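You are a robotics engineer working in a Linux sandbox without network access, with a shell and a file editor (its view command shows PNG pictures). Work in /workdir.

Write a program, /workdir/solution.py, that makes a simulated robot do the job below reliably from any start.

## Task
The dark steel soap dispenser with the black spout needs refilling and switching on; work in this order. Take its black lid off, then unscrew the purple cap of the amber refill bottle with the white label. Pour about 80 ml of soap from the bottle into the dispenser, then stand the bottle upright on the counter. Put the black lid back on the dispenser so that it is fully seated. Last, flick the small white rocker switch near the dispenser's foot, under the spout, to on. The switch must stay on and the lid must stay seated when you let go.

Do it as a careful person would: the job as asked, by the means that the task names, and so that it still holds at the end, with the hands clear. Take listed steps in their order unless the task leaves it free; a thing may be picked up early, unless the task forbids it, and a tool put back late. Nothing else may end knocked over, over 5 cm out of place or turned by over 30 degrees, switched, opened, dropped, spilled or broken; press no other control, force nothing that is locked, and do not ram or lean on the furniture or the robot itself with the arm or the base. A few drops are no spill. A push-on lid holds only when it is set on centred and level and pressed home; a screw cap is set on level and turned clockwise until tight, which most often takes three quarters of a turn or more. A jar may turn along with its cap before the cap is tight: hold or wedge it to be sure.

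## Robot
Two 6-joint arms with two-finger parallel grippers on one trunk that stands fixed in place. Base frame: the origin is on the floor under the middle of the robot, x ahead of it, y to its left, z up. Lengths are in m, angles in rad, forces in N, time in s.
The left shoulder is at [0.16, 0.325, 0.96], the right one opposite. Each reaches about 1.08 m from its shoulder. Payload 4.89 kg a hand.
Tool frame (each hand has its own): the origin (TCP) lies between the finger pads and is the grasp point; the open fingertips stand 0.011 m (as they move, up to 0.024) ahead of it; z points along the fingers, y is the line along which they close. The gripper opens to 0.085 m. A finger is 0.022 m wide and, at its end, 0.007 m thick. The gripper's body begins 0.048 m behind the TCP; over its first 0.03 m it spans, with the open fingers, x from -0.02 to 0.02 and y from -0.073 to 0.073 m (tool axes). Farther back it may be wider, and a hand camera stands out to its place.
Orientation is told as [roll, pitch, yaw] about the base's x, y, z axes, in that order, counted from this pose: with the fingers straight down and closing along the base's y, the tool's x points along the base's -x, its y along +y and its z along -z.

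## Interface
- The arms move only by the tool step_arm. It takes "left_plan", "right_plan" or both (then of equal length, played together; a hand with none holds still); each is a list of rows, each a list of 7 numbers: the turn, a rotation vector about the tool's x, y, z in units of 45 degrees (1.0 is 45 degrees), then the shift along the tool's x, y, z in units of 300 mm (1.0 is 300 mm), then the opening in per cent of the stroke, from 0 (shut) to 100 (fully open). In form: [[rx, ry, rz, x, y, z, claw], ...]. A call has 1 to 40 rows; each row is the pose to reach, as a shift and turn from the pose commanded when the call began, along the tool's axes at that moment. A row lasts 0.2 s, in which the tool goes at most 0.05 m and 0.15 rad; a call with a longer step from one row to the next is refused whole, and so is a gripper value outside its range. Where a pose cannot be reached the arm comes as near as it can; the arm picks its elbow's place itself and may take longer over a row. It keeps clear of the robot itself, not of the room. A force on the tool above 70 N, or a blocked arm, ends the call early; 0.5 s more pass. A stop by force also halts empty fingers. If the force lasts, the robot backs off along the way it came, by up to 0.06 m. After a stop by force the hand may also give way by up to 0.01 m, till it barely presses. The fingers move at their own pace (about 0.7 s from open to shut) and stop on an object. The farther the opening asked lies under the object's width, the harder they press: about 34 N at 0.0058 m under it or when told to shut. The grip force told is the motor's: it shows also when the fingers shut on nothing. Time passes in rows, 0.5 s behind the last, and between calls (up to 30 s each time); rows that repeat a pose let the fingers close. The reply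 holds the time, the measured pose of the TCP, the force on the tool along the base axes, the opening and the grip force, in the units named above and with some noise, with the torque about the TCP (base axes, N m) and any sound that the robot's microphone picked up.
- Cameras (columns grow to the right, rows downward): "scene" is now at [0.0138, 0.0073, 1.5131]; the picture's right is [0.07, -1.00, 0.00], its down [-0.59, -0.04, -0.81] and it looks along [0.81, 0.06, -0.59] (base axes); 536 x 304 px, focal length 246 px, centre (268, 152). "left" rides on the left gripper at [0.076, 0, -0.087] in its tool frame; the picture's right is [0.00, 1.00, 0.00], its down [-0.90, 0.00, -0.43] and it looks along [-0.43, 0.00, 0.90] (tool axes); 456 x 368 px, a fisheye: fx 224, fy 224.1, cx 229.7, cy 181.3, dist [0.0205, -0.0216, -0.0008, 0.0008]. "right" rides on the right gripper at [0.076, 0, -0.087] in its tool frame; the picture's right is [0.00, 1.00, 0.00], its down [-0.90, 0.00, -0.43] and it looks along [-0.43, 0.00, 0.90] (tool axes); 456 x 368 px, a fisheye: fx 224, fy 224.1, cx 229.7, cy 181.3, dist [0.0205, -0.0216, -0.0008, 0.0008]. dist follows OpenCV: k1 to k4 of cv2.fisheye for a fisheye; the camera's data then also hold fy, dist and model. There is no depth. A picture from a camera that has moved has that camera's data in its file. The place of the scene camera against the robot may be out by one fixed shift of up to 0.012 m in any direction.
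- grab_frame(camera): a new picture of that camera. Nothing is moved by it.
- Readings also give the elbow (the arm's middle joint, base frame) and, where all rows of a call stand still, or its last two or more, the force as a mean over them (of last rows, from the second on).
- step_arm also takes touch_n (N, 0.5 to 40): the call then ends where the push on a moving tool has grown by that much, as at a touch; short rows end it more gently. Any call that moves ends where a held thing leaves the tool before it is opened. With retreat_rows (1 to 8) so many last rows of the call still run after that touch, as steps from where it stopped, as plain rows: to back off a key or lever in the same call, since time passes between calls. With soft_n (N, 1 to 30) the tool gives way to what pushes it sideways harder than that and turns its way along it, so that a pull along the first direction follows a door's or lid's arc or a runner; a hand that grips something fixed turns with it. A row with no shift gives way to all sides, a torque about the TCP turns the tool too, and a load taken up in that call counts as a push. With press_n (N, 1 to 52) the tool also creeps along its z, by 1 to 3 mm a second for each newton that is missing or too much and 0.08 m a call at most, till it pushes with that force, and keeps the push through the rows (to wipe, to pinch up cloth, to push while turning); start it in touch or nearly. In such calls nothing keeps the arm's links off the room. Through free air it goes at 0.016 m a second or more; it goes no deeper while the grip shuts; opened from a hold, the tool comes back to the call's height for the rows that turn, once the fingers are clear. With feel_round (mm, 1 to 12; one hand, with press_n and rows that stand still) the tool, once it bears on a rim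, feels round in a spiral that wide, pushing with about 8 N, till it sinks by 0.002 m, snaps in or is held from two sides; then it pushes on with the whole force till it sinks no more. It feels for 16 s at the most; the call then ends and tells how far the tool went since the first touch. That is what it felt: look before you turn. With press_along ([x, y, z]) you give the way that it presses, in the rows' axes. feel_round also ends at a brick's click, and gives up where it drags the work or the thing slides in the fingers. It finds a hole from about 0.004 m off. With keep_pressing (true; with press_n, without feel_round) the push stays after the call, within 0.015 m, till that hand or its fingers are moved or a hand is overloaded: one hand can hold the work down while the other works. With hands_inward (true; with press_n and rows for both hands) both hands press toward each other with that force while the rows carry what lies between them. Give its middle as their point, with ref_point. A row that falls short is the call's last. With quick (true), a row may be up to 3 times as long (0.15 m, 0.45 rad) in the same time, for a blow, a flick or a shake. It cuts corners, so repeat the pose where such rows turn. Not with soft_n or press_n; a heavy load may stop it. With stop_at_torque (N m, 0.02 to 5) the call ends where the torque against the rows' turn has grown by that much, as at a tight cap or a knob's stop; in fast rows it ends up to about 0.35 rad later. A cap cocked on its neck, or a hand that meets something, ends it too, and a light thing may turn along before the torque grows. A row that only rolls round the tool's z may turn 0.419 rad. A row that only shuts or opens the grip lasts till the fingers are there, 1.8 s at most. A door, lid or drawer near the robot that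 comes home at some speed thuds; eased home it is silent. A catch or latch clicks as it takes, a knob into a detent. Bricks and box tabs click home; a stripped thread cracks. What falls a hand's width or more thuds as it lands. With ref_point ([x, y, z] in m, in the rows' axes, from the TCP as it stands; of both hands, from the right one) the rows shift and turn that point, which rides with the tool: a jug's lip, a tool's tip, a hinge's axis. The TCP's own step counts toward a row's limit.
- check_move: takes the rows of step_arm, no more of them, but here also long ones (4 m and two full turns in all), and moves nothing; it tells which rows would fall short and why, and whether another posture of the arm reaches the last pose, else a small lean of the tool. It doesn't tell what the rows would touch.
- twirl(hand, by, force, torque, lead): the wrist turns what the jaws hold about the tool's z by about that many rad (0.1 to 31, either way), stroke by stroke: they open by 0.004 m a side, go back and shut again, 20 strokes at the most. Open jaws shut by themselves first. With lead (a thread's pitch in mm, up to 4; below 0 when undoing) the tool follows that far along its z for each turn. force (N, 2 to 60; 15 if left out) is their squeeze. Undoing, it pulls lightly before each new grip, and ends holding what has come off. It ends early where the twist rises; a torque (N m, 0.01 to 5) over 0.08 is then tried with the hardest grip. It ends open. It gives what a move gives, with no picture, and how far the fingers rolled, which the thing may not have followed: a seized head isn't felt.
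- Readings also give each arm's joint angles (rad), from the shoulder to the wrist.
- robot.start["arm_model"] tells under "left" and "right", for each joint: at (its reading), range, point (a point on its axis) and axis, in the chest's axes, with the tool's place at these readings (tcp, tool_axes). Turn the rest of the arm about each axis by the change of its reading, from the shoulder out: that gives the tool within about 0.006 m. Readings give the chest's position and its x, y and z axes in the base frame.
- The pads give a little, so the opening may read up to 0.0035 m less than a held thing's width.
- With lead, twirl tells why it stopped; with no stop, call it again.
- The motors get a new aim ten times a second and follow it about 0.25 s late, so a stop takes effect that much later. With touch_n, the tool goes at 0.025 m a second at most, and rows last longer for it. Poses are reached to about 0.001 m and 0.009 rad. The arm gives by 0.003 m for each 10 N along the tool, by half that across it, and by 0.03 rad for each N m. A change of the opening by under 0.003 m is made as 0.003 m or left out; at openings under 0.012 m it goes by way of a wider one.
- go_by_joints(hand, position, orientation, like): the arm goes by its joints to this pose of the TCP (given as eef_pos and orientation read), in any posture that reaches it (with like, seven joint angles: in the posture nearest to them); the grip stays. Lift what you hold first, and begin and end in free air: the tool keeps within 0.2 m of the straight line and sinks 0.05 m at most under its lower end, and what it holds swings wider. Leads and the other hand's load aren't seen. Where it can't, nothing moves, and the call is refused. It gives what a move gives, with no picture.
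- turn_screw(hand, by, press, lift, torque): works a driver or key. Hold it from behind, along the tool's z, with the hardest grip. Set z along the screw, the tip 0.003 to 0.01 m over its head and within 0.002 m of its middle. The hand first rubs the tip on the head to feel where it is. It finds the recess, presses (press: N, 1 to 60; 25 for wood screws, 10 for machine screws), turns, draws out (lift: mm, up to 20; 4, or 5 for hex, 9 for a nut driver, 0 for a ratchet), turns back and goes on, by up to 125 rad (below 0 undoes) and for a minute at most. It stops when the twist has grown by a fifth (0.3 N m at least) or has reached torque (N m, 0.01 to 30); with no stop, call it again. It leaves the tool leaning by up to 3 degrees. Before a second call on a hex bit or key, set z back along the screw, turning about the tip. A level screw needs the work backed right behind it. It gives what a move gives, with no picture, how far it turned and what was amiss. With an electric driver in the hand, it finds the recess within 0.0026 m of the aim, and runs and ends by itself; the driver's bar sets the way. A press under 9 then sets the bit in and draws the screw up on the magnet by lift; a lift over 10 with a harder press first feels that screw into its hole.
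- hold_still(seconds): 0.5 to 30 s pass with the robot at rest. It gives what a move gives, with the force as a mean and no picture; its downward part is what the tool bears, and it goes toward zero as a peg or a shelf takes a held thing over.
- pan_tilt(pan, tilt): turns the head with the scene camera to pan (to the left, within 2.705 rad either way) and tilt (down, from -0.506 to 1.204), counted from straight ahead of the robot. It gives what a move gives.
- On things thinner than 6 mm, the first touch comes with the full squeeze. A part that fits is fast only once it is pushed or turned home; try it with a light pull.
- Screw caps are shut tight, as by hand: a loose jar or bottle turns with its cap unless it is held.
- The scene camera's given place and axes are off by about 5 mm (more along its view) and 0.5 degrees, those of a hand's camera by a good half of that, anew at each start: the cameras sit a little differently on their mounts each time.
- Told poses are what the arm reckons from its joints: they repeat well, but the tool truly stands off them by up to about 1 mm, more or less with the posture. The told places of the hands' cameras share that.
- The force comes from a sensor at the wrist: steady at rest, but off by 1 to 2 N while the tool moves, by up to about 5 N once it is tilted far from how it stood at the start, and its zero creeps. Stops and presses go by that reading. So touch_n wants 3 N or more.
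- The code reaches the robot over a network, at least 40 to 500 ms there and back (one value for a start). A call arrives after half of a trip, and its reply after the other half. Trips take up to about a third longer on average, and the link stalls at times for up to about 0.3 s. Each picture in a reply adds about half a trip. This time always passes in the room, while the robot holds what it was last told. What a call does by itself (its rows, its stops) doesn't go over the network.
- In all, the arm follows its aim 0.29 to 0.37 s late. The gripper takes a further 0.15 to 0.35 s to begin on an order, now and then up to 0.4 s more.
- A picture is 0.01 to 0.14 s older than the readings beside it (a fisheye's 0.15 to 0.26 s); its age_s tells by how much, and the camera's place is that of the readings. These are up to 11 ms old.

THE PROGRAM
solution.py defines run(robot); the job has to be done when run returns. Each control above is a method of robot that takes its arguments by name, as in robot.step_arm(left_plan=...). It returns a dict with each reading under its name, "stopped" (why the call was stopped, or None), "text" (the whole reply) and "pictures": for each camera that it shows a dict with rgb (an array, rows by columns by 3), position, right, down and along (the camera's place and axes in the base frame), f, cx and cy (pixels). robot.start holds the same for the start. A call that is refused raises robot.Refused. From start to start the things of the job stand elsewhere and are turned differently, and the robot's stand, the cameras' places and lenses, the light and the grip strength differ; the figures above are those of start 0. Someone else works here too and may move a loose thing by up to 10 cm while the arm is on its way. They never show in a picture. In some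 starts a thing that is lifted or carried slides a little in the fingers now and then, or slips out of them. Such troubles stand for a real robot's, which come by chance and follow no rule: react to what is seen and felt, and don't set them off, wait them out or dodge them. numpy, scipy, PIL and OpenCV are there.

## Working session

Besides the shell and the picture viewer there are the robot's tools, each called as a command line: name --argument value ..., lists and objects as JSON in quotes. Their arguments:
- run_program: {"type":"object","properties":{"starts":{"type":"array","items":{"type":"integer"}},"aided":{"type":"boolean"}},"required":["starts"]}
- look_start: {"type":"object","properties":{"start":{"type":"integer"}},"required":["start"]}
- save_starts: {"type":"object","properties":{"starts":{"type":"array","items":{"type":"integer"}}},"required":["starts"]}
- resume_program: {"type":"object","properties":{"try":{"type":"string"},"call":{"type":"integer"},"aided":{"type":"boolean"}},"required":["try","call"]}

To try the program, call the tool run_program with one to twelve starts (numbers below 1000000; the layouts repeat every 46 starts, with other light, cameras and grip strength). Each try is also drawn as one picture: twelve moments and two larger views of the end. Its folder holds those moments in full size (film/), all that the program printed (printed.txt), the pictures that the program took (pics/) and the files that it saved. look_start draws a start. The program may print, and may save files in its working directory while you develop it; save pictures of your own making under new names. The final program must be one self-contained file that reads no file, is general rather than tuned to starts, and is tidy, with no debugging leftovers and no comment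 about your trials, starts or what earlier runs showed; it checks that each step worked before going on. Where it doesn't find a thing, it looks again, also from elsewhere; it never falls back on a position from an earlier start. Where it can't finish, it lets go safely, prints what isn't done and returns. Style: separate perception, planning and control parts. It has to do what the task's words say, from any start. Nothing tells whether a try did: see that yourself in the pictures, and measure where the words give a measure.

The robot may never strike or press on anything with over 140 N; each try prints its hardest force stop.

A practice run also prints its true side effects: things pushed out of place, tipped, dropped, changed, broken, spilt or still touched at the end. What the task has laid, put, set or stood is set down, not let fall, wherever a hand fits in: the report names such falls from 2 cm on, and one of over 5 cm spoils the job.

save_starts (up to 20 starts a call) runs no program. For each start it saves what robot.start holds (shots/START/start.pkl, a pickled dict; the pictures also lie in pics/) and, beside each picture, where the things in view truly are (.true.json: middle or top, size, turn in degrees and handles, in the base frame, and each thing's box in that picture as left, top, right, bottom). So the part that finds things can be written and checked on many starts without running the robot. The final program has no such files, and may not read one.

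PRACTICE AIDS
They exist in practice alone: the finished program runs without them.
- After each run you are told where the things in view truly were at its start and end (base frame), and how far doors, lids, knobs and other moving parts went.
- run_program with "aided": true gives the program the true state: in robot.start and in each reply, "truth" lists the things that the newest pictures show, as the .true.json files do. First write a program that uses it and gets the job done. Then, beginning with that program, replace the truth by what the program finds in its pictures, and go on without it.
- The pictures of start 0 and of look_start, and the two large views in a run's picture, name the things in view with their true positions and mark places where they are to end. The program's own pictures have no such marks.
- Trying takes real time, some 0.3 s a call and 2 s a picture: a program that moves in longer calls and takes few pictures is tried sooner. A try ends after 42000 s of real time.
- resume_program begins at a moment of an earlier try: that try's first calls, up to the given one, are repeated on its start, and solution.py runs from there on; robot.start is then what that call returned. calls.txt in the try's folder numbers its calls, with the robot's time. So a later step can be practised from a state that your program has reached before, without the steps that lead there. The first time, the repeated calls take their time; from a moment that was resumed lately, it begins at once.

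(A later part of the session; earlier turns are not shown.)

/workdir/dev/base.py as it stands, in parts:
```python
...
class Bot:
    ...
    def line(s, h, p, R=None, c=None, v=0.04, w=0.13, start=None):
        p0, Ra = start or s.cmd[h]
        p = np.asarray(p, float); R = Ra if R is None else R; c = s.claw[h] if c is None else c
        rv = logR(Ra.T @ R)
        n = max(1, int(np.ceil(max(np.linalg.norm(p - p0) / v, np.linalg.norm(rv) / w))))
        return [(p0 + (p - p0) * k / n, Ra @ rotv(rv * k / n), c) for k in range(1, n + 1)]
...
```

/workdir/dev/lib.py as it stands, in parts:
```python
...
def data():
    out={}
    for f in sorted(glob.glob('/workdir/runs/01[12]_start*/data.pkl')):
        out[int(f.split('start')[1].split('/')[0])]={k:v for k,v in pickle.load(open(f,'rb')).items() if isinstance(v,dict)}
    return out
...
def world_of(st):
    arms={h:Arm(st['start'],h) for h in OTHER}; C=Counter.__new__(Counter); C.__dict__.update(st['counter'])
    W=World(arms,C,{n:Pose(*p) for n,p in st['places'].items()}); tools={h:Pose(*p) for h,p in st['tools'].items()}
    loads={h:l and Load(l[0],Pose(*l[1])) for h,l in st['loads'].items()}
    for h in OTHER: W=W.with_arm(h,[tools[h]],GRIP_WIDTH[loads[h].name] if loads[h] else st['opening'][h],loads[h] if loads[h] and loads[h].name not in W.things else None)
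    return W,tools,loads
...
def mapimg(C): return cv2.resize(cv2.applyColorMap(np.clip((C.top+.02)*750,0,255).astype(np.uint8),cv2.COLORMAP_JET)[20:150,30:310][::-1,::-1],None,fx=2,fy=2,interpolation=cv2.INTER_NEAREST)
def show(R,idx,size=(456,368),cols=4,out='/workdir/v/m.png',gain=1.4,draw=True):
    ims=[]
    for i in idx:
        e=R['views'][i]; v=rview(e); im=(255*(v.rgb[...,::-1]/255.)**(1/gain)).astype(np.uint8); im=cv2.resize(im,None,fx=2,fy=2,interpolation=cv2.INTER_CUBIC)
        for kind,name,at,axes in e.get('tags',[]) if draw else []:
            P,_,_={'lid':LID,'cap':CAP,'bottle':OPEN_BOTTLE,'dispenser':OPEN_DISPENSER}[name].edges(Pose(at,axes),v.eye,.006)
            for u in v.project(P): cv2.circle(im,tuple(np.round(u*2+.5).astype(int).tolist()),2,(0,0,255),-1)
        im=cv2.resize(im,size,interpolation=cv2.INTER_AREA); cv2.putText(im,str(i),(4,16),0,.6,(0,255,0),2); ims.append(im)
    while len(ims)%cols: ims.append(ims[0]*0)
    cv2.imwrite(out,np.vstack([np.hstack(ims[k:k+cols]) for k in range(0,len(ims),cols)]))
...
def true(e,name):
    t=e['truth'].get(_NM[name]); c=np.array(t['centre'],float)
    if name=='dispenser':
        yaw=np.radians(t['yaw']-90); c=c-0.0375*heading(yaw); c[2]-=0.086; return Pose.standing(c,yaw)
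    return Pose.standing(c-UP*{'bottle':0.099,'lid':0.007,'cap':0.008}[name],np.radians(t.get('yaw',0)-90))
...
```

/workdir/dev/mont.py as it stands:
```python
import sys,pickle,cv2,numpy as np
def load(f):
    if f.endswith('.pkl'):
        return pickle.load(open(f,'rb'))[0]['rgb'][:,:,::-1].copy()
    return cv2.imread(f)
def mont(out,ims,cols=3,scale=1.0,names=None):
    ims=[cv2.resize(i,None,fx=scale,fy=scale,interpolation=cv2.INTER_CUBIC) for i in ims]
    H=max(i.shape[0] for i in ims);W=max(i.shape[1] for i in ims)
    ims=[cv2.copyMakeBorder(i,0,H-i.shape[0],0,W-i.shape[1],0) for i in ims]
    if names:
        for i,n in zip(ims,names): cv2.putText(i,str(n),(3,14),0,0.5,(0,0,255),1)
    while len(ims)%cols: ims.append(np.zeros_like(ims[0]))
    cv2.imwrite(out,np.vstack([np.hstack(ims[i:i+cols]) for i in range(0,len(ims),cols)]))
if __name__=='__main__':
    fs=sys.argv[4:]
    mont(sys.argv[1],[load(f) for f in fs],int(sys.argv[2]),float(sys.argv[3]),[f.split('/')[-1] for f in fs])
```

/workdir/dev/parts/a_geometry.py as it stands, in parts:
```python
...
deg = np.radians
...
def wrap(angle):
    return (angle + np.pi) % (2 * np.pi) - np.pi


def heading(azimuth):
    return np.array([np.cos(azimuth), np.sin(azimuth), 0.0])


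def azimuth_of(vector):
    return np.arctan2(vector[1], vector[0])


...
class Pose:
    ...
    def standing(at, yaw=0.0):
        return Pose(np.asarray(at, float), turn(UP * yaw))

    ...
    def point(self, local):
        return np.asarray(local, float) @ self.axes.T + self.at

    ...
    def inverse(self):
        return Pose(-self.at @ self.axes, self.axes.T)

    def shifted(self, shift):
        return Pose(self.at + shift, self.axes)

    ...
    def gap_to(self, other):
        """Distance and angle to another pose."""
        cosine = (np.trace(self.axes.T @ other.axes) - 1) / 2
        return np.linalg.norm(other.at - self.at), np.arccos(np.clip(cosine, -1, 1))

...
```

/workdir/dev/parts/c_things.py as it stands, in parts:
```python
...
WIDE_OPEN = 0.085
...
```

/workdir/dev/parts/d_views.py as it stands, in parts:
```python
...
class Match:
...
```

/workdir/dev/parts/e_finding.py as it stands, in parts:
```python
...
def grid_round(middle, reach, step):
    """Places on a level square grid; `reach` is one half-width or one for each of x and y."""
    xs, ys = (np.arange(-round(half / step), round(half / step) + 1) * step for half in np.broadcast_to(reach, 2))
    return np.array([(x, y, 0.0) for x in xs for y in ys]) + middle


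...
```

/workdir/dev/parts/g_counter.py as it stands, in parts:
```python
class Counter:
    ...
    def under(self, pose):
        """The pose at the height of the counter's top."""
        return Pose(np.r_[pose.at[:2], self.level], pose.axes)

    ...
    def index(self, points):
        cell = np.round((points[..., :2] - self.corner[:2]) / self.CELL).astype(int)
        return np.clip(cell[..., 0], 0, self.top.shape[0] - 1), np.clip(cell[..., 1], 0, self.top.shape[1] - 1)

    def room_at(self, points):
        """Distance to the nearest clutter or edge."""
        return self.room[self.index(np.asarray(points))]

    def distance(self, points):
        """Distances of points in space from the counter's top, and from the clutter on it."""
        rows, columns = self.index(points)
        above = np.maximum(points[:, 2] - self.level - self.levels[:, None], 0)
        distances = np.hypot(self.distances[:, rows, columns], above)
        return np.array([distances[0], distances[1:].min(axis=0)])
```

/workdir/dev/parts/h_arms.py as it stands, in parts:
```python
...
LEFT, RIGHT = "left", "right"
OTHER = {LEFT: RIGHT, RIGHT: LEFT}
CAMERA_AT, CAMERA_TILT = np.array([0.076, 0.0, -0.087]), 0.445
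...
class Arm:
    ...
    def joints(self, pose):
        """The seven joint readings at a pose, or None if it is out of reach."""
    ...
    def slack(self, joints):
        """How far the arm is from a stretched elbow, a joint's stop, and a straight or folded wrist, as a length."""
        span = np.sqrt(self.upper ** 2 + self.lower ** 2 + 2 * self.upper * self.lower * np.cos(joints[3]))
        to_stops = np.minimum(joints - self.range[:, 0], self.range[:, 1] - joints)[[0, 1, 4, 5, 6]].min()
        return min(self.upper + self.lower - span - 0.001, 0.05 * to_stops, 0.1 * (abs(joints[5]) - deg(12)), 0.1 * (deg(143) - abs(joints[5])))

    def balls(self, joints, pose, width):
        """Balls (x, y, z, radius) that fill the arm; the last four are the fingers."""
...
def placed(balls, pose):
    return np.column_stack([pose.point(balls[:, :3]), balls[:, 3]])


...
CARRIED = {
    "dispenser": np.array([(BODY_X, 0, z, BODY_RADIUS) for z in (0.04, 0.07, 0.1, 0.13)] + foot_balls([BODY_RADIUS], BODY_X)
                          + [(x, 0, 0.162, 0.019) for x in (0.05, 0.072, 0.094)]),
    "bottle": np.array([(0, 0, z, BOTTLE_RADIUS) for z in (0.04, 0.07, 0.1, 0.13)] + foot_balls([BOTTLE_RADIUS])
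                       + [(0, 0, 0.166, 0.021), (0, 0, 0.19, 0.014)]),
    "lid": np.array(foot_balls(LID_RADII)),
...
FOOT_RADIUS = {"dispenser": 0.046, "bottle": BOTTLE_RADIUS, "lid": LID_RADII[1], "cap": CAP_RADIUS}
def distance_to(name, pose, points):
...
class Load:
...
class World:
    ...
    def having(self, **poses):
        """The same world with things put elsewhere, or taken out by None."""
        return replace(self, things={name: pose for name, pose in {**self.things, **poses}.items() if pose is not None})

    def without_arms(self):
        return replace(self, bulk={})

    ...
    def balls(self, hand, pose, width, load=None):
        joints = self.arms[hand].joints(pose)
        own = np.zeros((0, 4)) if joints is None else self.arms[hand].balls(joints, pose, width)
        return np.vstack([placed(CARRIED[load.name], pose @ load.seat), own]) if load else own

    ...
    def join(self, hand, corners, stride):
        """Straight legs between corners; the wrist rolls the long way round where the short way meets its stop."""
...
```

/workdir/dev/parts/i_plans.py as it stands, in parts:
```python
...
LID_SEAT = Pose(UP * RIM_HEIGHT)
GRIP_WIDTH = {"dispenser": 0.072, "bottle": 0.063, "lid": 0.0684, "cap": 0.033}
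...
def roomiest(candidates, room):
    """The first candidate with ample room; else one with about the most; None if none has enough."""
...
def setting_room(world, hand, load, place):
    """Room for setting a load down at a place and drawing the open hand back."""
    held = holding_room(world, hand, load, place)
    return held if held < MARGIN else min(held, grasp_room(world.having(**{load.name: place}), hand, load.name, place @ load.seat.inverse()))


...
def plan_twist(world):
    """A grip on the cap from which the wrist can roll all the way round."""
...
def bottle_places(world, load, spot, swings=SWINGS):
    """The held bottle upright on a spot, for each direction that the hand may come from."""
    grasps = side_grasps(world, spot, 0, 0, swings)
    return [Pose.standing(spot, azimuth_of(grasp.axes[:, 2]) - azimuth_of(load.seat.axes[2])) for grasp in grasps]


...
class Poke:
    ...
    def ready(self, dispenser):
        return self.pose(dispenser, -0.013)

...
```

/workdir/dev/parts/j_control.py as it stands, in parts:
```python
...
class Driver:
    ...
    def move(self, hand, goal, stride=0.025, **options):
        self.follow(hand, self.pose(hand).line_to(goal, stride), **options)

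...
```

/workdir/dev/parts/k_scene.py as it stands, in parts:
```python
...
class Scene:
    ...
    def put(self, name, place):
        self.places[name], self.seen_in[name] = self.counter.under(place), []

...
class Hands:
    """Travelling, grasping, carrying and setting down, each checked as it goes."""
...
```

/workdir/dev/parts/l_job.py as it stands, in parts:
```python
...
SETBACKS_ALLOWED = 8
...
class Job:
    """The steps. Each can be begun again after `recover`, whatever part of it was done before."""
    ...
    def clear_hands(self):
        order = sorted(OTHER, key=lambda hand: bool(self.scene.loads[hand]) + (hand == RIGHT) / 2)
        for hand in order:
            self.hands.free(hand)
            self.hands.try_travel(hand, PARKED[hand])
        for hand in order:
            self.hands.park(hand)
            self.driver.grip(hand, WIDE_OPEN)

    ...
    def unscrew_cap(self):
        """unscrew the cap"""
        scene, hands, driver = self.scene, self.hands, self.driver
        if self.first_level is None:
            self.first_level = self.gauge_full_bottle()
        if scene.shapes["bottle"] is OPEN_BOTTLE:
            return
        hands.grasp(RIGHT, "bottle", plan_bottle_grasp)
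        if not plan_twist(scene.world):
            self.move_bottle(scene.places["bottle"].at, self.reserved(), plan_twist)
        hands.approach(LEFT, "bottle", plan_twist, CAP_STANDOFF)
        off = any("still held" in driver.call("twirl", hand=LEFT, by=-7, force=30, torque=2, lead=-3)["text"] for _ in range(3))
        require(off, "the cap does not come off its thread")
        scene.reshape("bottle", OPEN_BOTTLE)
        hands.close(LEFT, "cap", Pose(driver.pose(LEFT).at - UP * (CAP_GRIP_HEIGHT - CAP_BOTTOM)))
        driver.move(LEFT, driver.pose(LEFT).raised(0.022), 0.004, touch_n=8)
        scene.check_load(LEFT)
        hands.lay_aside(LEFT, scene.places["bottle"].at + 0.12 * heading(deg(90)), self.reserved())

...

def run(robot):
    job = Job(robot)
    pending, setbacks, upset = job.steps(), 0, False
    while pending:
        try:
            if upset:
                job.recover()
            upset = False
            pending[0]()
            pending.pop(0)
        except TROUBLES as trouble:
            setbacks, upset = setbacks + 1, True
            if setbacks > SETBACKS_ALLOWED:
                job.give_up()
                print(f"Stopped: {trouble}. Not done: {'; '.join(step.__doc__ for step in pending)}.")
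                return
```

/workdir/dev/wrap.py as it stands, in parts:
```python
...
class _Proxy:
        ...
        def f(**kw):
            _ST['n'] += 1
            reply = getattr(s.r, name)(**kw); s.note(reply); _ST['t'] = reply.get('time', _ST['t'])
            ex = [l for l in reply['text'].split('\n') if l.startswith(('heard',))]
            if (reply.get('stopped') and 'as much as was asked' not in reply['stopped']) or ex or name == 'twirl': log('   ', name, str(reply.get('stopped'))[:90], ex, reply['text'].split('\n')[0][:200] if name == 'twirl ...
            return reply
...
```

run_program --starts '[16,17,18,19,20,21,22,23,24,25]' --aided true

```text
start 16: the program ran to its end; ended at 18 s after 12 calls; force stops 0; side effects: none; picture: runs/027_start16/film.png
truly, at the start (base frame, m): sensor soap dispenser middle [0.708, 0.156, 0.961], turned -162.0 degrees; soap refill bottle middle [0.725, -0.108, 0.974], turned -115.0 degrees; counter top [0.98, -0.38, 0.875], turned -180.0 degrees; bottle cap middle [0.725, -0.108, 1.068], turned -115.0 degrees; dispenser lid middle [0.72, 0.12, 1.032], turned -162.0 degrees
truly, at the end (base frame, m): sensor soap dispenser middle [0.708, 0.156, 0.961], turned -162.0 degrees; soap refill bottle middle [0.725, -0.108, 0.974], turned -115.0 degrees; counter top [0.98, -0.38, 0.875], turned -180.0 degrees; dispenser lid middle [0.72, 0.12, 1.032], turned -162.0 degrees; bottle cap middle [0.725, -0.108, 1.068], turned -115.0 degrees; water jug middle [0.782, 0.428, 0.945], turned 20.0 degrees

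start 17: the program ran to its end; ended at 17 s after 12 calls; force stops 0; side effects: none; picture: runs/027_start17/film.png
truly, at the start (base frame, m): sensor soap dispenser middle [0.75, 0.16, 0.961], turned -80.0 degrees; soap refill bottle middle [0.793, -0.378, 0.974], turned 159.0 degrees; counter top [1.03, -0.38, 0.875], turned 180.0 degrees; bottle cap middle [0.793, -0.378, 1.068], turned 159.0 degrees
truly, at the end (base frame, m): sensor soap dispenser middle [0.75, 0.16, 0.961], turned -80.0 degrees; soap refill bottle middle [0.793, -0.378, 0.974], turned 159.0 degrees; counter top [1.03, -0.38, 0.875], turned 180.0 degrees; bottle cap middle [0.793, -0.378, 1.068], turned 159.0 degrees; dispenser lid middle [0.787, 0.166, 1.032], turned -80.0 degrees; water jug middle [0.832, 0.428, 0.945], turned 20.0 degrees

start 18: the program ran to its end; ended at 20 s after 12 calls; force stops 0; side effects: none; picture: runs/027_start18/film.png
truly, at the start (base frame, m): sensor soap dispenser middle [0.77, 0.215, 0.961], turned 135.0 degrees; soap refill bottle middle [0.831, -0.355, 0.974], turned 179.0 degrees; counter top [1.03, -0.33, 0.875], turned -180.0 degrees; dispenser lid middle [0.744, 0.189, 1.032], turned 135.0 degrees
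truly, at the end (base frame, m): sensor soap dispenser middle [0.77, 0.215, 0.961], turned 135.0 degrees; soap refill bottle middle [0.831, -0.355, 0.974], turned 179.0 degrees; counter top [1.03, -0.33, 0.875], turned -180.0 degrees; bottle cap middle [0.831, -0.355, 1.068], turned 179.0 degrees; dispenser lid middle [0.744, 0.189, 1.032], turned 135.0 degrees; water jug middle [0.832, 0.478, 0.945], turned 20.0 degrees

start 19: the program ran to its end; ended at 21 s after 12 calls; force stops 0; side effects: none; picture: runs/027_start19/film.png
truly, at the start (base frame, m): sensor soap dispenser middle [0.782, 0.145, 0.961], turned 71.0 degrees; soap refill bottle middle [0.772, -0.054, 0.974], turned -69.0 degrees; counter top [0.98, -0.38, 0.875], turned -180.0 degrees
truly, at the end (base frame, m): sensor soap dispenser middle [0.782, 0.145, 0.961], turned 71.0 degrees; soap refill bottle middle [0.772, -0.054, 0.974], turned -69.0 degrees; counter top [0.98, -0.38, 0.875], turned -180.0 degrees; dispenser lid middle [0.746, 0.157, 1.032], turned 71.0 degrees; water jug middle [0.782, 0.428, 0.945], turned 20.0 degrees; bottle cap middle [0.772, -0.054, 1.068], turned -69.0 degrees

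start 20: the program ran to its end; ended at 18 s after 12 calls; force stops 0; side effects: none; picture: runs/027_start20/film.png
truly, at the start (base frame, m): sensor soap dispenser middle [0.76, 0.101, 0.961], turned 49.0 degrees; soap refill bottle middle [0.736, -0.174, 0.974], turned -108.0 degrees; counter top [0.98, -0.33, 0.875], turned -180.0 degrees; bottle cap middle [0.736, -0.174, 1.068], turned -108.0 degrees
truly, at the end (base frame, m): sensor soap dispenser middle [0.76, 0.101, 0.961], turned 49.0 degrees; soap refill bottle middle [0.736, -0.174, 0.974], turned -108.0 degrees; counter top [0.98, -0.33, 0.875], turned -180.0 degrees; dispenser lid middle [0.732, 0.126, 1.032], turned 49.0 degrees; bottle cap middle [0.736, -0.174, 1.068], turned -108.0 degrees; water jug middle [0.782, 0.478, 0.945], turned 20.0 degrees

start 21: the program ran to its end; ended at 18 s after 12 calls; force stops 0; side effects: none; picture: runs/027_start21/film.png
truly, at the start (base frame, m): sensor soap dispenser middle [0.833, -0.003, 0.961], turned 20.0 degrees; soap refill bottle middle [0.711, -0.088, 0.974], turned 23.0 degrees; counter top [1.03, -0.33, 0.875], turned -180.0 degrees; bottle cap middle [0.711, -0.088, 1.068], turned 23.0 degrees
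truly, at the end (base frame, m): sensor soap dispenser middle [0.833, -0.003, 0.961], turned 20.0 degrees; soap refill bottle middle [0.711, -0.088, 0.974], turned 23.0 degrees; counter top [1.03, -0.33, 0.875], turned -180.0 degrees; bottle cap middle [0.711, -0.088, 1.068], turned 23.0 degrees; water jug middle [0.832, 0.478, 0.945], turned 20.0 degrees; dispenser lid middle [0.82, 0.032, 1.032], turned 20.0 degrees

start 22: the program ran to its end; ended at 21 s after 12 calls; force stops 0; side effects: none; picture: runs/027_start22/film.png
truly, at the start (base frame, m): sensor soap dispenser middle [0.802, 0.154, 0.961], turned 28.0 degrees; soap refill bottle middle [0.791, -0.137, 0.974], turned 66.0 degrees; counter top [1.03, -0.33, 0.875], turned 180.0 degrees; bottle cap middle [0.791, -0.137, 1.068], turned 66.0 degrees; dispenser lid middle [0.785, 0.187, 1.032], turned 28.0 degrees
truly, at the end (base frame, m): sensor soap dispenser middle [0.802, 0.154, 0.961], turned 28.0 degrees; soap refill bottle middle [0.791, -0.137, 0.974], turned 66.0 degrees; counter top [1.03, -0.33, 0.875], turned 180.0 degrees; dispenser lid middle [0.785, 0.187, 1.032], turned 28.0 degrees; bottle cap middle [0.791, -0.137, 1.068], turned 66.0 degrees; water jug middle [0.832, 0.478, 0.945], turned 20.0 degrees

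start 23: the program ran to its end; ended at 18 s after 12 calls; force stops 0; side effects: none; picture: runs/027_start23/film.png
truly, at the start (base frame, m): sensor soap dispenser middle [0.866, 0.141, 0.961], turned 45.0 degrees; soap refill bottle middle [0.722, -0.021, 0.974], turned -13.0 degrees; counter top [1.03, -0.38, 0.875], turned 180.0 degrees; bottle cap middle [0.722, -0.021, 1.068], turned -13.0 degrees
truly, at the end (base frame, m): sensor soap dispenser middle [0.866, 0.141, 0.961], turned 45.0 degrees; soap refill bottle middle [0.722, -0.021, 0.974], turned -13.0 degrees; counter top [1.03, -0.38, 0.875], turned 180.0 degrees; dispenser lid middle [0.84, 0.168, 1.032], turned 45.0 degrees; water jug middle [0.832, 0.428, 0.945], turned 20.0 degrees; bottle cap middle [0.722, -0.021, 1.068], turned -13.0 degrees

start 24: the program ran to its end; ended at 22 s after 12 calls; force stops 0; side effects: none; picture: runs/027_start24/film.png
truly, at the start (base frame, m): sensor soap dispenser middle [0.846, 0.196, 0.961], turned -34.0 degrees; soap refill bottle middle [0.838, -0.293, 0.974], turned -23.0 degrees; counter top [1.03, -0.33, 0.875], turned 180.0 degrees
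truly, at the end (base frame, m): sensor soap dispenser middle [0.846, 0.196, 0.961], turned -34.0 degrees; soap refill bottle middle [0.838, -0.293, 0.974], turned -23.0 degrees; counter top [1.03, -0.33, 0.875], turned 180.0 degrees; bottle cap middle [0.838, -0.293, 1.068], turned -23.0 degrees; dispenser lid middle [0.867, 0.227, 1.032], turned -34.0 degrees; water jug middle [0.832, 0.478, 0.945], turned 20.0 degrees

start 25: the program ran to its end; ended at 20 s after 12 calls; force stops 0; side effects: none; picture: runs/027_start25/film.png
truly, at the start (base frame, m): sensor soap dispenser middle [0.962, 0.262, 0.961], turned 40.0 degrees; soap refill bottle middle [0.928, -0.247, 0.974], turned 153.0 degrees; counter top [1.08, -0.33, 0.875], turned -180.0 degrees
truly, at the end (base frame, m): sensor soap dispenser middle [0.962, 0.262, 0.961], turned 40.0 degrees; soap refill bottle middle [0.928, -0.247, 0.974], turned 153.0 degrees; counter top [1.08, -0.33, 0.875], turned -180.0 degrees; dispenser lid middle [0.938, 0.29, 1.032], turned 40.0 degrees; bottle cap middle [0.928, -0.247, 1.068], turned 153.0 degrees; water jug middle [0.882, 0.478, 0.945], turned 20.0 degrees
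```

run_program --starts '[26,27,28,29,30,31,32,33,34,35]' --aided true

```text
start 26: the program ran to its end; ended at 19 s after 12 calls; force stops 0; side effects: none; picture: runs/028_start26/film.png
truly, at the start (base frame, m): sensor soap dispenser middle [0.834, 0.085, 0.961], turned 156.0 degrees; soap refill bottle middle [0.894, -0.357, 0.974], turned 76.0 degrees; counter top [1.08, -0.38, 0.875], turned -180.0 degrees
truly, at the end (base frame, m): sensor soap dispenser middle [0.834, 0.085, 0.961], turned 156.0 degrees; soap refill bottle middle [0.894, -0.357, 0.974], turned 76.0 degrees; counter top [1.08, -0.38, 0.875], turned -180.0 degrees; bottle cap middle [0.894, -0.357, 1.068], turned 76.0 degrees; dispenser lid middle [0.819, 0.051, 1.032], turned 156.0 degrees; water jug middle [0.882, 0.428, 0.945], turned 20.0 degrees

start 27: the program ran to its end; ended at 19 s after 12 calls; force stops 0; side effects: none; picture: runs/028_start27/film.png
truly, at the start (base frame, m): sensor soap dispenser middle [0.722, 0.146, 0.961], turned 92.0 degrees; soap refill bottle middle [0.66, -0.249, 0.974], turned 112.0 degrees; counter top [0.98, -0.33, 0.875], turned -180.0 degrees; bottle cap middle [0.66, -0.249, 1.068], turned 112.0 degrees; dispenser lid middle [0.685, 0.145, 1.032], turned 92.0 degrees
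truly, at the end (base frame, m): sensor soap dispenser middle [0.722, 0.146, 0.961], turned 92.0 degrees; soap refill bottle middle [0.66, -0.249, 0.974], turned 112.0 degrees; counter top [0.98, -0.33, 0.875], turned -180.0 degrees; bottle cap middle [0.66, -0.249, 1.068], turned 112.0 degrees; dispenser lid middle [0.685, 0.145, 1.032], turned 92.0 degrees; water jug middle [0.782, 0.478, 0.945], turned 20.0 degrees

start 28: the program ran to its end; ended at 18 s after 12 calls; force stops 0; side effects: none; picture: runs/028_start28/film.png
truly, at the start (base frame, m): sensor soap dispenser middle [0.763, 0.111, 0.961], turned -121.0 degrees; soap refill bottle middle [0.752, -0.231, 0.974], turned 143.0 degrees; counter top [1.03, -0.33, 0.875], turned 180.0 degrees; bottle cap middle [0.752, -0.231, 1.068], turned 143.0 degrees
truly, at the end (base frame, m): sensor soap dispenser middle [0.763, 0.111, 0.961], turned -121.0 degrees; soap refill bottle middle [0.752, -0.231, 0.974], turned 143.0 degrees; counter top [1.03, -0.33, 0.875], turned 180.0 degrees; bottle cap middle [0.752, -0.231, 1.068], turned 143.0 degrees; dispenser lid middle [0.796, 0.092, 1.032], turned -121.0 degrees; water jug middle [0.832, 0.478, 0.945], turned 20.0 degrees

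start 29: the program ran to its end; ended at 19 s after 12 calls; force stops 0; side effects: none; picture: runs/028_start29/film.png
truly, at the start (base frame, m): sensor soap dispenser middle [0.791, 0.109, 0.961], turned 37.0 degrees; soap refill bottle middle [0.746, -0.193, 0.974], turned -141.0 degrees; counter top [1.03, -0.33, 0.875], turned -180.0 degrees
truly, at the end (base frame, m): sensor soap dispenser middle [0.791, 0.109, 0.961], turned 37.0 degrees; soap refill bottle middle [0.746, -0.193, 0.974], turned -141.0 degrees; counter top [1.03, -0.33, 0.875], turned -180.0 degrees; bottle cap middle [0.746, -0.193, 1.068], turned -141.0 degrees; dispenser lid middle [0.768, 0.139, 1.032], turned 37.0 degrees; water jug middle [0.832, 0.478, 0.945], turned 20.0 degrees

start 30: the program ran to its end; ended at 18 s after 12 calls; force stops 0; side effects: none; picture: runs/028_start30/film.png
truly, at the start (base frame, m): sensor soap dispenser middle [0.824, 0.122, 0.961], turned -159.0 degrees; soap refill bottle middle [0.809, -0.06, 0.974], turned 160.0 degrees; counter top [1.03, -0.38, 0.875], turned 180.0 degrees; bottle cap middle [0.809, -0.06, 1.068], turned 160.0 degrees
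truly, at the end (base frame, m): sensor soap dispenser middle [0.824, 0.122, 0.961], turned -159.0 degrees; soap refill bottle middle [0.809, -0.06, 0.974], turned 160.0 degrees; counter top [1.03, -0.38, 0.875], turned 180.0 degrees; dispenser lid middle [0.838, 0.087, 1.032], turned -159.0 degrees; water jug middle [0.832, 0.428, 0.945], turned 20.0 degrees

start 31: the program ran to its end; ended at 23 s after 12 calls; force stops 0; side effects: none; picture: runs/028_start31/film.png
truly, at the start (base frame, m): sensor soap dispenser middle [0.857, 0.132, 0.961], turned -153.0 degrees; soap refill bottle middle [0.774, -0.301, 0.974], turned 172.0 degrees; counter top [1.08, -0.33, 0.875], turned 180.0 degrees; bottle cap middle [0.774, -0.301, 1.068], turned 172.0 degrees
truly, at the end (base frame, m): sensor soap dispenser middle [0.857, 0.132, 0.961], turned -153.0 degrees; soap refill bottle middle [0.774, -0.301, 0.974], turned 172.0 degrees; counter top [1.08, -0.33, 0.875], turned 180.0 degrees; bottle cap middle [0.774, -0.301, 1.068], turned 172.0 degrees; dispenser lid middle [0.874, 0.099, 1.032], turned -153.0 degrees; water jug middle [0.882, 0.478, 0.945], turned 20.0 degrees

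start 32: the program ran to its end; ended at 17 s after 12 calls; force stops 0; side effects: none; picture: runs/028_start32/film.png
truly, at the start (base frame, m): sensor soap dispenser middle [0.737, 0.165, 0.961], turned -62.0 degrees; soap refill bottle middle [0.651, -0.078, 0.974], turned 15.0 degrees; counter top [0.98, -0.38, 0.875], turned -180.0 degrees; bottle cap middle [0.651, -0.078, 1.068], turned 15.0 degrees
truly, at the end (base frame, m): sensor soap dispenser middle [0.737, 0.165, 0.961], turned -62.0 degrees; soap refill bottle middle [0.651, -0.078, 0.974], turned 15.0 degrees; counter top [0.98, -0.38, 0.875], turned -180.0 degrees; dispenser lid middle [0.771, 0.182, 1.032], turned -62.0 degrees; water jug middle [0.782, 0.428, 0.945], turned 20.0 degrees; bottle cap middle [0.651, -0.078, 1.068], turned 15.0 degrees
truly, parts that move: dispenser switch turns from -9 (shut) to 9 (open) degrees: -9 at the start, -9 to -9 on the way, -9 at the end

start 33: the program ran to its end; ended at 21 s after 12 calls; force stops 0; side effects: none; picture: runs/028_start33/film.png
truly, at the start (base frame, m): sensor soap dispenser middle [0.806, 0.183, 0.961], turned -111.0 degrees; soap refill bottle middle [0.865, -0.225, 0.974], turned -68.0 degrees; counter top [1.03, -0.38, 0.875], turned 180.0 degrees
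truly, at the end (base frame, m): sensor soap dispenser middle [0.806, 0.183, 0.961], turned -111.0 degrees; soap refill bottle middle [0.865, -0.225, 0.974], turned -68.0 degrees; counter top [1.03, -0.38, 0.875], turned 180.0 degrees; dispenser lid middle [0.841, 0.17, 1.032], turned -111.0 degrees; bottle cap middle [0.865, -0.225, 1.068], turned -68.0 degrees; water jug middle [0.832, 0.428, 0.945], turned 20.0 degrees

start 34: the program ran to its end; ended at 20 s after 12 calls; force stops 0; side effects: none; picture: runs/028_start34/film.png
truly, at the start (base frame, m): sensor soap dispenser middle [0.737, 0.155, 0.961], turned -128.0 degrees; soap refill bottle middle [0.688, 0.002, 0.974], turned 179.0 degrees; counter top [1.03, -0.33, 0.875], turned -180.0 degrees; bottle cap middle [0.688, 0.002, 1.068], turned 178.0 degrees; dispenser lid middle [0.766, 0.132, 1.032], turned -128.0 degrees
truly, at the end (base frame, m): sensor soap dispenser middle [0.737, 0.155, 0.961], turned -128.0 degrees; soap refill bottle middle [0.688, 0.002, 0.974], turned 179.0 degrees; counter top [1.03, -0.33, 0.875], turned -180.0 degrees; dispenser lid middle [0.766, 0.132, 1.032], turned -128.0 degrees; bottle cap middle [0.688, 0.002, 1.068], turned 178.0 degrees; water jug middle [0.832, 0.478, 0.945], turned 20.0 degrees

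start 35: the program ran to its end; ended at 21 s after 12 calls; force stops 0; side effects: none; picture: runs/028_start35/film.png
truly, at the start (base frame, m): sensor soap dispenser middle [0.735, 0.156, 0.961], turned -154.0 degrees; soap refill bottle middle [0.766, -0.067, 0.974], turned 179.0 degrees; counter top [0.98, -0.38, 0.875], turned 180.0 degrees; bottle cap middle [0.766, -0.067, 1.068], turned 179.0 degrees
truly, at the end (base frame, m): sensor soap dispenser middle [0.735, 0.156, 0.961], turned -154.0 degrees; soap refill bottle middle [0.766, -0.067, 0.974], turned 179.0 degrees; counter top [0.98, -0.38, 0.875], turned 180.0 degrees; dispenser lid middle [0.751, 0.122, 1.032], turned -154.0 degrees; water jug middle [0.782, 0.428, 0.945], turned 20.0 degrees; bottle cap middle [0.766, -0.067, 1.068], turned 179.0 degrees
```

```bash
cd /workdir/dev && cat > x.py <<'E'
exec(open('/workdir/dev/lib.py').read())
out={}
for d in sorted(glob.glob('/workdir/runs/02[4-8]_start*')):
    n=int(d.split('start')[1])
    try: R=pickle.load(open(d+'/data.pkl','rb'))
    except Exception as e: print(d,e); continue
    sts=[s for _,name,s in R['states'] or [] if name=='take_lid_off']
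    if sts and 'level_readings' in sts[0]['counter']:
        st=sts[0]; T=R['views'][4]['truth']; st['byaw']=np.radians(T['soap refill bottle']['yaw']); out[n]=st
        c=st['counter']; c['distances']=c['distances'].astype(np.float32); c.pop('cells')
print(sorted(out)); pickle.dump(out,open('states.pkl','wb'))
E
python3 x.py; ls -la states.pkl; grep -h survey /workdir/runs/02[78]*/log.txt | cut -c1-150 | sed 's/lean 0.0//g' | head -30
```

```text
[1, 2, 3, 4, 5, 6, 7, 9, 10, 11, 12, 14, 15, 16, 17, 18, 19, 20, 21, 22, 23, 24, 25, 26, 27, 28, 29, 30, 31, 32, 33, 34, 35]
-rw-r--r-- 1 agent agent 125786093 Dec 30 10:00 states.pkl
[12 18] survey [('bottle', 'err [1.1, 0.3, -2.7] yaw  '), ('dispenser', 'err [1.3, 0.5, -2.7] yaw 0.2 ')] 4.8s
[12 17] survey [('bottle', 'err [1.4, -0.0, -2.0] yaw  '), ('dispenser', 'err [0.1, 1.0, -2.0] yaw -0.1 ')] 4.7s
[12 19] survey [('bottle', 'err [0.6, -1.5, -1.5] yaw  '), ('dispenser', 'err [1.4, -0.6, -1.5] yaw -0.5 ')] 4.8s
[12 20] survey [('bottle', 'err [-2.8, 0.4, -0.4] yaw  '), ('dispenser', 'err [-1.3, -0.6, -0.4] yaw -0.1 ')] 4.8s
[12 18] survey [('bottle', 'err [-1.1, 0.5, -1.3] yaw  '), ('dispenser', 'err [-0.7, -0.5, -1.3] yaw 0.3 ')] 4.9s
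[12 18] survey [('bottle', 'err [2.0, 0.1, -1.0] yaw  '), ('dispenser', 'err [1.4, 0.1, -1.0] yaw 0.3 ')] 4.8s
[12 20] survey [('bottle', 'err [-1.1, -1.5, 1.3] yaw  '), ('dispenser', 'err [-0.4, -2.4, 1.3] yaw -0.4 ')] 4.9s
[12 18] survey [('bottle', 'err [2.4, -1.2, -3.7] yaw  '), ('dispenser', 'err [2.9, -1.0, -3.7] yaw 0.9 ')] 4.8s
[12 21] survey [('bottle', 'err [0.2, -0.3, 0.7] yaw  '), ('dispenser', 'err [-0.8, -0.8, 0.7] yaw 0.1 ')] 4.6s
[12 19] survey [('bottle', 'err [1.8, 1.8, -1.5] yaw  '), ('dispenser', 'err [-0.7, 0.7, -1.5] yaw 1.3 ')] 4.8s
[12 18] survey [('bottle', 'err [-1.5, -1.9, -0.5] yaw  '), ('dispenser', 'err [-1.4, -2.4, -0.5] yaw 0.2 ')] 4.5s
[12 18] survey [('bottle', 'err [1.4, 0.9, -0.4] yaw  '), ('dispenser', 'err [1.2, 1.0, -0.4] yaw 0.4 ')] 4.4s
[12 17] survey [('bottle', 'err [-0.9, 0.0, -0.2] yaw  '), ('dispenser', 'err [-0.2, -0.7, -0.2] yaw 0.2 ')] 4.5s
[12 18] survey [('bottle', 'err [0.1, 1.7, -0.2] yaw  '), ('dispenser', 'err [0.1, 2.0, -0.2] yaw -0.3 ')] 4.4s
[12 17] survey [('bottle', 'err [1.9, 2.7, -2.9] yaw  '), ('dispenser', 'err [1.3, 3.3, -2.9] yaw -0.2 ')] 4.5s
[12 22] survey [('bottle', 'err [2.7, 0.1, -2.0] yaw  '), ('dispenser', 'err [4.7, 1.5, -2.0] yaw -1.1 ')] 4.5s
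[12 17] survey [('bottle', 'err [1.1, -0.8, -1.1] yaw  '), ('dispenser', 'err [1.4, -1.4, -1.1] yaw 0.2 ')] 4.4s
[12 20] survey [('bottle', 'err [-1.1, 2.6, 0.8] yaw  '), ('dispenser', 'err [-1.8, 2.3, 0.8] yaw -0.0 ')] 4.4s
[12 19] survey [('bottle', 'err [-0.3, -0.7, -1.1] yaw  '), ('dispenser', 'err [-0.6, -0.7, -1.1] yaw -0.8 ')] 4.5s
[12 20] survey [('bottle', 'err [-1.3, -0.5, 1.5] yaw  '), ('dispenser', 'err [-0.4, -1.3, 1.5] yaw -0.5 ')] 4.5s
```

```bash
cd /workdir/dev && sed -i "s/if sts and 'level_readings' in sts\[0\]\['counter'\]:/if sts:/; s/c.pop('cells')/c.pop('cells'); c.setdefault('level_readings',[c['level']])/" x.py && python3 x.py && cat > dry.py <<'E'
"""dry run with perfect perception: python3 dry.py first last [nudge seeds]"""
exec(open('/workdir/dev/lib.py').read())
import traceback, types
STATES=pickle.load(open('/workdir/dev/states.pkl','rb'))
VERB=os.environ.get('V')
class Sim:
    def __init__(s,n,seed):
        st=STATES[n]; s.rng=np.random.default_rng(seed*100+n); s.out=[]; s.rows=0
        s.W,s.tools,_=world_of(st); s.C=s.W.counter
        s.true=dict(s.W.things); s.true['bottle']=Pose.standing(s.true['bottle'].at,st['byaw'])
        s.held={LEFT:None,RIGHT:None}; s.w={LEFT:WIDE_OPEN,RIGHT:WIDE_OPEN}; s.level=.034
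        s.nudge_at=int(s.rng.integers(0,9)) if seed else -1; s.napp=0; s.worst={}
        s.home=s.true['dispenser']
    def log(s,*a): s.out.append(' '.join(str(x) for x in a)); VERB and print(*a)
    def nudge(s,name):
        if any(h and h[0]==name for h in s.held.values()): return False
        W=s.job.scene.world
        for _ in range(100):
            d=s.rng.uniform(.04,.10)*heading(s.rng.uniform(0,7)); p=s.true[name].shifted(d)
            b=placed(CARRIED[name],p); others=np.vstack(list(W.bulk.values()))
            if s.C.room_at(p.at)>FOOT_RADIUS[name]+.005 and (s.C.distance(b[:,:3])[1]-b[:,3]).min()>0.0 and all((distance_to(k,q,b[:,:3])-b[:,3]).min()>.01 for k,q in s.true.items() if k!=name) and (cdist(b[:,:3],others[:,:3])-b[:,3:]-others[:,3]).min()>.02:
                s.true[name]=p; s.log(f'NUDGE {name} {np.round(d[:2],2)}')
                if name=='dispenser': s.home=s.home.shifted(d)
                return True
class FDriver(Driver):
    def __init__(d,sim): d.s=sim; d.sounds=set(); d.opening=dict(sim.w); d.reading={'stopped':None,'text':'still held'}
    def call(d,*a,**k): return d.reading
    def pose(d,h): return d.s.tools[h]
    def width(d,h): return d.s.w[h]
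    def force(d,h): return np.zeros(3)
    def view(d,c): return types.SimpleNamespace(eye=d.s.tools[c].point(CAMERA_AT) if c in OTHER else None)
    def grip(d,h,o):
        d.opening[h]=o; d.s.w[h]=o
        if o>.08: d.s.held[h]=None
        return o
    def play(d,h,poses,**o):
        s=d.s; assert len(poses)<=40
        for p in poses:
            j=s.W.arms[h].joints(p)
            if j is None or s.W.arms[h].slack(j)<-.002: s.log('SHORT',h,j is None or round(s.W.arms[h].slack(j),3),[f.name for f in traceback.extract_stack()][-5:-1]); return True
            s.tools[h]=p; s.rows+=1
            if s.held[h]:
                name,seat=s.held[h]; q=p@seat
                if name in s.true or name in('lid','cap'): s.true[name]=q
                if 'touch_n' in o and q.at[2]<s.C.level+1e-4 and poses[-1].at[2]<poses[0].at[2]:
                    s.true[name]=Pose.standing(s.C.under(q).at+np.r_[s.rng.normal(0,.001,2),0],q.yaw); return False
            b=s.W.arms[h].balls(j,p,s.w[h]); P,r=b[:,:3],b[:,3]
            g={'clutter':(s.C.distance(P)[1]-r).min()}
            for k,q in s.true.items():
                if not(s.held[h] and s.held[h][0]==k) and not (k=='bottle' and q.lean>.1) and not (k=='lid' and q.at[2]>1) and not(k=='cap' and q.at[2]>1): g[k]=(distance_to(k,q,P)-r)[:-4].min()
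            for k,v in g.items():
                if v<-.004 and v<s.worst.get((h,k),(0,))[0]: s.worst[h,k]=(round(float(v),3),s.step,[f.name for f in traceback.extract_stack() if f.name not in('play','follow','move','try_travel','travel')][-1])
        return True
class FScene(Scene):
    def view(c,camera,target): return c.driver.view(camera)
    def search(c,name,views,middle,reach): return Match(c.driver.s.true[name],.8,1) if name in c.driver.s.true and c.driver.s.true[name].at[2]<.9 else Match(Pose(middle),0,0)
    def fit_standing(c,name,views,guess,*a,**k): return c.search(name,views,guess.at,0)
    def track(c,name,hand,close=False):
        s=c.driver.s; t=s.true[name]
        c.places[name]=c.counter.under(Pose.standing(t.at+s.rng.normal(0,.0007,3),0 if name in('bottle','cap') else t.yaw+s.rng.normal(0,.005))); c.seen_in[name]=[c.driver.view(hand)]; return c.places[name]
    def check_load(c,h): return c.loads[h]
class FHands(Hands):
    def approach(h,hand,name,*a,**k):
        s=h.driver.s; s.napp+=1
        if s.napp>s.nudge_at>=0 and s.nudge(name): s.nudge_at=-1
        return Hands.approach(h,hand,name,*a,**k)
    def close(h,hand,name,place):
        s=h.driver.s; h.driver.opening[hand]=0; s.w[hand]=GRIP_WIDTH[name]
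        if name not in s.true: s.true[name]=place
        s.held[hand]=(name,s.tools[hand].inverse()@s.true[name])
        h.scene.loads[hand]=Load(name,s.tools[hand].inverse()@place)
    def bear_down(h,*a): pass
    def set_down(h,hand,place):
        was=h.driver.s.true[h.scene.loads[hand].name]; Hands.set_down(h,hand,place); n=h.scene.loads[hand].name
        if n in('bottle','dispenser') or VERB: t=h.driver.s.true[n]; h.driver.s.log(f'{n[0]}({100*np.linalg.norm((t.at-was.at)[:2]):.0f},{57.3*wrap(t.yaw-was.yaw):.0f})' if not VERB else f'set {n} {t.at}')
class FJob(Job):
    def __init__(j,sim):
        Driver_,Scene_,Hands_=Driver,Scene,Hands; G=globals()
        G.update(Driver=lambda r:FDriver(sim),Scene=FScene,Hands=FHands)
        try: Job.__init__(j,types.SimpleNamespace(start=STATES[0]['start']))
        finally: G.update(Driver=Driver_,Scene=Scene_,Hands=Hands_)
        j.s=sim; sim.job=j; j.scene.arms=sim.W.arms
    def find_things(j):
        "find"
        j.scene.counter=j.s.C
        for k,p in j.s.W.things.items(): j.scene.put(k,p)
        j.home=j.left_at=j.scene.places['dispenser']; j.bottle_home=j.scene.places['bottle'].at
    def press_lid(j,offset):
        j.driver.move(LEFT,j.scene.places['dispenser']@LID_SEAT@j.scene.loads[LEFT].seat.inverse()); j.s.true.pop('lid'); j.s.held[LEFT]=None; return True
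    def poke_switch(j,poke,*a,**k): j.driver.move(RIGHT,poke.ready(j.scene.places['dispenser'])); j.switched=True; j.s.log(f'poke{57.3*poke.angle:.0f}'); return True
    def right_bottle(j,pour):
        if j.tilt_reached: j.s.level=.007
        Job.right_bottle(j,pour)
    def steps(j):
        def wrapped(step):
            def g():
                j.s.step=step.__name__; j.s.log('|'+step.__name__[:4]); t0=time.process_time()
                try: step()
                except Exception as e:
                    j.s.log('SETBACK',e if isinstance(e,Setback) else traceback.format_exc()[-500:],[f.name for f in traceback.extract_tb(e.__traceback__)][-4:-1]); j.s.bad=j.s.bad or (j.scene.world,dict(j.s.tools),dict(j.scene.loads),j); raise
                if time.process_time()-t0>8: j.s.log(f'{time.process_time()-t0:.0f}s')
            g.__doc__=step.__doc__; return g
        return [wrapped(s) for s in Job.steps(j)]
def shows_inside(view,bottle): return abs(wrap(azimuth_of(view.eye-bottle.at)-SIM.true['bottle'].yaw-deg(270)))>deg(72)
def measure_level(sightings,highest): return SIM.level,(5. if SIM.level>.01 else 1.)
def is_capped(*a): return False
_Job=Job
def dry(n,seed=0,allowed=2):
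    global SIM,SETBACKS_ALLOWED,print
    SIM=Sim(n,seed); SIM.bad=None; SETBACKS_ALLOWED=allowed
    src=open('/workdir/dev/parts/l_job.py').read(); ns={**globals(),'Job':lambda r:FJob(SIM),'print':lambda t:SIM.log('FAILED')}
    exec(src[src.index('def run(robot)'):],ns); ns['run'](None)
    d=SIM.true['dispenser'].gap_to(SIM.home)
    if d[0]>.02 or d[1]>.2: SIM.log('AWAY',np.round(d,2))
    return SIM
if __name__=='__main__' and len(sys.argv)>1:
    quiet=os.environ.get('Q')
    for seed in eval(sys.argv[2]) if len(sys.argv)>2 else [0]:
        for n in eval(sys.argv[1]):
            s=dry(n,seed); t=' '.join(s.out)
            if not quiet or s.worst or any(k in t for k in('SETBACK','SHORT','AWAY')): print(n,seed,s.rows,t.replace('|find |take','')[:int(quiet or 420)],s.worst or '',flush=True)
E
(python3 dry.py "range(0,18)" > d1.txt 2>&1 & python3 dry.py "range(18,36)" > d2.txt 2>&1; wait); cat d1.txt d2.txt
```

```text
[0, 1, 2, 3, 4, 5, 6, 7, 8, 9, 10, 11, 12, 13, 14, 15, 16, 17, 18, 19, 20, 21, 22, 23, 24, 25, 26, 27, 28, 29, 30, 31, 32, 33, 34, 35]
0 0 581  |unsc b(30,23) |pour b(26,18) |seat |swit poke-68 |put_ 
1 0 765  |unsc b(8,6) |pour b(35,-13) |seat |swit poke-68 |put_ 
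2 0 815  b(9,-6) |unsc b(6,4) |pour b(13,-28) |seat |swit poke58 |put_ 
3 0 367  |unsc SETBACK there is no place for the bottle ['g', 'unscrew_cap', 'move_bottle'] |unsc SETBACK there is no place for the bottle ['g', 'unscrew_cap', 'move_bottle'] |unsc SETBACK there is no place for the bottle ['g', 'unscrew_cap', 'move_bottle'] FAILED 
4 0 794  d(3,-46) b(5,-4) |unsc b(22,19) |pour b(40,-66) |seat |swit poke78 |put_ d(3,45) 
5 0 655  d(7,0) |unsc b(5,2) |pour b(20,-13) |seat |swit poke-58 |put_ d(7,-0) 
6 0 738  b(14,-9) |unsc b(17,12) |pour b(39,-33) |seat |swit poke-68 |put_ 
7 0 686  |unsc b(21,15) |pour b(33,-31) |seat |swit poke68 |put_ 
8 0 670  b(4,-1) |unsc b(19,13) |pour b(25,-49) |seat |swit d(0,-15) poke58 |put_ d(0,15) 
9 0 771  |unsc b(26,20) |pour b(34,3) |seat |swit d(0,15) poke78 |put_ d(0,-15) 
10 0 759  d(7,45) |unsc b(32,22) |pour b(55,-41) |seat |swit poke-68 |put_ d(7,-45) 
11 0 637  |unsc b(22,15) |pour b(21,8) |seat |swit poke68 |put_ 
12 0 644  |unsc b(32,21) |pour b(36,0) |seat |swit d(0,-15) poke-78 |put_ d(0,14) 
13 0 719  |unsc b(6,3) |pour b(9,-13) |seat |swit d(0,60) poke78 |put_ d(0,-61) 
14 0 649  |unsc b(26,50) |pour b(61,-60) |seat |swit poke-58 |put_ 
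15 0 1335  |unsc b(0,0) b(0,0) b(0,-0) SETBACK the soap's level does not show ['g', 'unscrew_cap'] |unsc b(0,0) b(0,-0) b(0,0) SETBACK the soap's level does not show ['g', 'unscrew_cap'] |unsc b(0,0) b(0,-0) SETBACK there is no room to turn the bottle ['g', 'unscrew_cap', 'gauge_full_bottle'] FAILED 
16 0 750  |unsc b(4,3) |pour b(15,-14) |seat |swit poke78 |put_ 
17 0 613  |unsc b(33,26) |pour b(46,-37) |seat |swit poke68 |put_ 
18 0 662  |unsc b(33,24) |pour b(44,-37) |seat |swit d(0,60) poke78 |put_ d(0,-60) 
19 0 671  |unsc b(4,3) |pour b(27,5) |seat |swit poke-78 |put_ 
20 0 680  |unsc b(0,-60) b(10,8) |pour b(20,24) |seat |swit poke-68 |put_ 
21 0 678  b(12,-9) |unsc b(15,12) |pour b(35,-30) |seat |swit poke-68 |put_ 
22 0 606  |unsc b(11,8) |pour b(45,-20) |seat |swit poke-58 |put_ 
23 0 784  b(5,-4) |unsc b(4,3) |pour b(14,29) |seat |swit poke-78 |put_ 
24 0 818  d(3,45) |unsc b(29,21) |pour b(58,-43) |seat |swit poke-58 |put_ d(3,-45) 
25 0 780  d(12,-45) |unsc b(32,21) |pour b(62,-46) |seat |swit poke-68 |put_ d(13,45) 
26 0 455  d(0,45) |unsc SETBACK there is no place for the bottle ['g', 'unscrew_cap', 'move_bottle'] |unsc SETBACK there is no place for the bottle ['g', 'unscrew_cap', 'move_bottle'] |unsc SETBACK there is no place for the bottle ['g', 'unscrew_cap', 'move_bottle'] FAILED AWAY [0.   0.79] 
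27 0 821  |unsc b(14,11) |pour b(32,-26) |seat |swit d(0,-105) poke-68 |put_ SETBACK there is no room to reach the dispenser ['grasp', 'approach', 'approach'] |put_ d(0,105) 
28 0 840  SETBACK there is no room to reach the dispenser ['take_lid_off', 'approach', 'approach'] |take SETBACK there is no room to reach the dispenser ['take_lid_off', 'approach', 'approach'] |take |unsc b(19,14) |pour b(21,-5) |seat |swit poke68 |put_ 
29 0 742  |unsc b(16,12) |pour b(44,-20) |seat |swit poke-68 |put_ 
30 0 579  |unsc b(9,6) |pour b(9,21) |seat |swit poke68 |put_ 
31 0 652  b(6,-3) |unsc b(40,28) |pour b(30,-8) |seat |swit poke68 |put_ 
32 0 673  b(16,-4) |unsc b(8,6) |pour b(10,-47) |seat |swit poke58 |put_ 
33 0 728  |unsc b(23,16) |pour b(25,7) |seat |swit poke58 |put_ 
34 0 654  b(18,-7) |unsc b(12,5) |pour b(16,-9) |seat |swit poke68 |put_ 
35 0 589  |unsc b(6,4) |pour b(9,2) |seat |swit poke68 |put_ 
```

```bash
cd /workdir/dev && cat > x.py <<'E'
sys_argv=__import__('sys').argv; del sys_argv[1:]
exec(open('dry.py').read())
ims=[]
def px(C,p): i,j=C.index(np.asarray(p)); return int((309-j)*3+1),int((149-i)*3+1)
for n in (3,26):
    s=dry(n,0,0); W,tools,loads,job=s.bad; C=W.counter
    im=cv2.resize(mapimg(C),None,fx=1.5,fy=1.5,interpolation=cv2.INTER_NEAREST)
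    for k,p in W.things.items(): cv2.circle(im,px(C,p.at),int(FOOT_RADIUS[k]/.005*3),(255,255,255),1); cv2.line(im,px(C,p.at),px(C,p.point((.1 if k=='dispenser' else 0,0,0))),(255,255,255))
    load=loads[RIGHT]
    for spot in grid_round(np.r_[.8,0,C.level],(.2,.5),.02):
        if C.room_at(spot)<.045: continue
        a=plan_twist(W.without_arms().having(bottle=Pose(spot),lid=None,dispenser=None)); b=roomiest(bottle_places(W,load,spot),lambda pl:setting_room(W.without_arms().having(lid=None,dispenser=None),RIGHT,load,pl))
        cv2.circle(im,px(C,spot),3,(255*bool(a),255*bool(b),255*bool(a and b)),-1)
    ims.append(im); print({k:np.round(p.at,2) for k,p in W.things.items()})
cv2.imwrite('/workdir/v/m.png',np.vstack(ims))
E
python3 x.py
```

```text
{'bottle': array([ 0.9 , -0.27,  0.87]), 'dispenser': array([0.81, 0.17, 0.87]), 'lid': array([0.83, 0.27, 0.87])}
{'bottle': array([ 0.89, -0.36,  0.87]), 'dispenser': array([0.82, 0.05, 0.87]), 'lid': array([0.79, 0.22, 0.87])}
```

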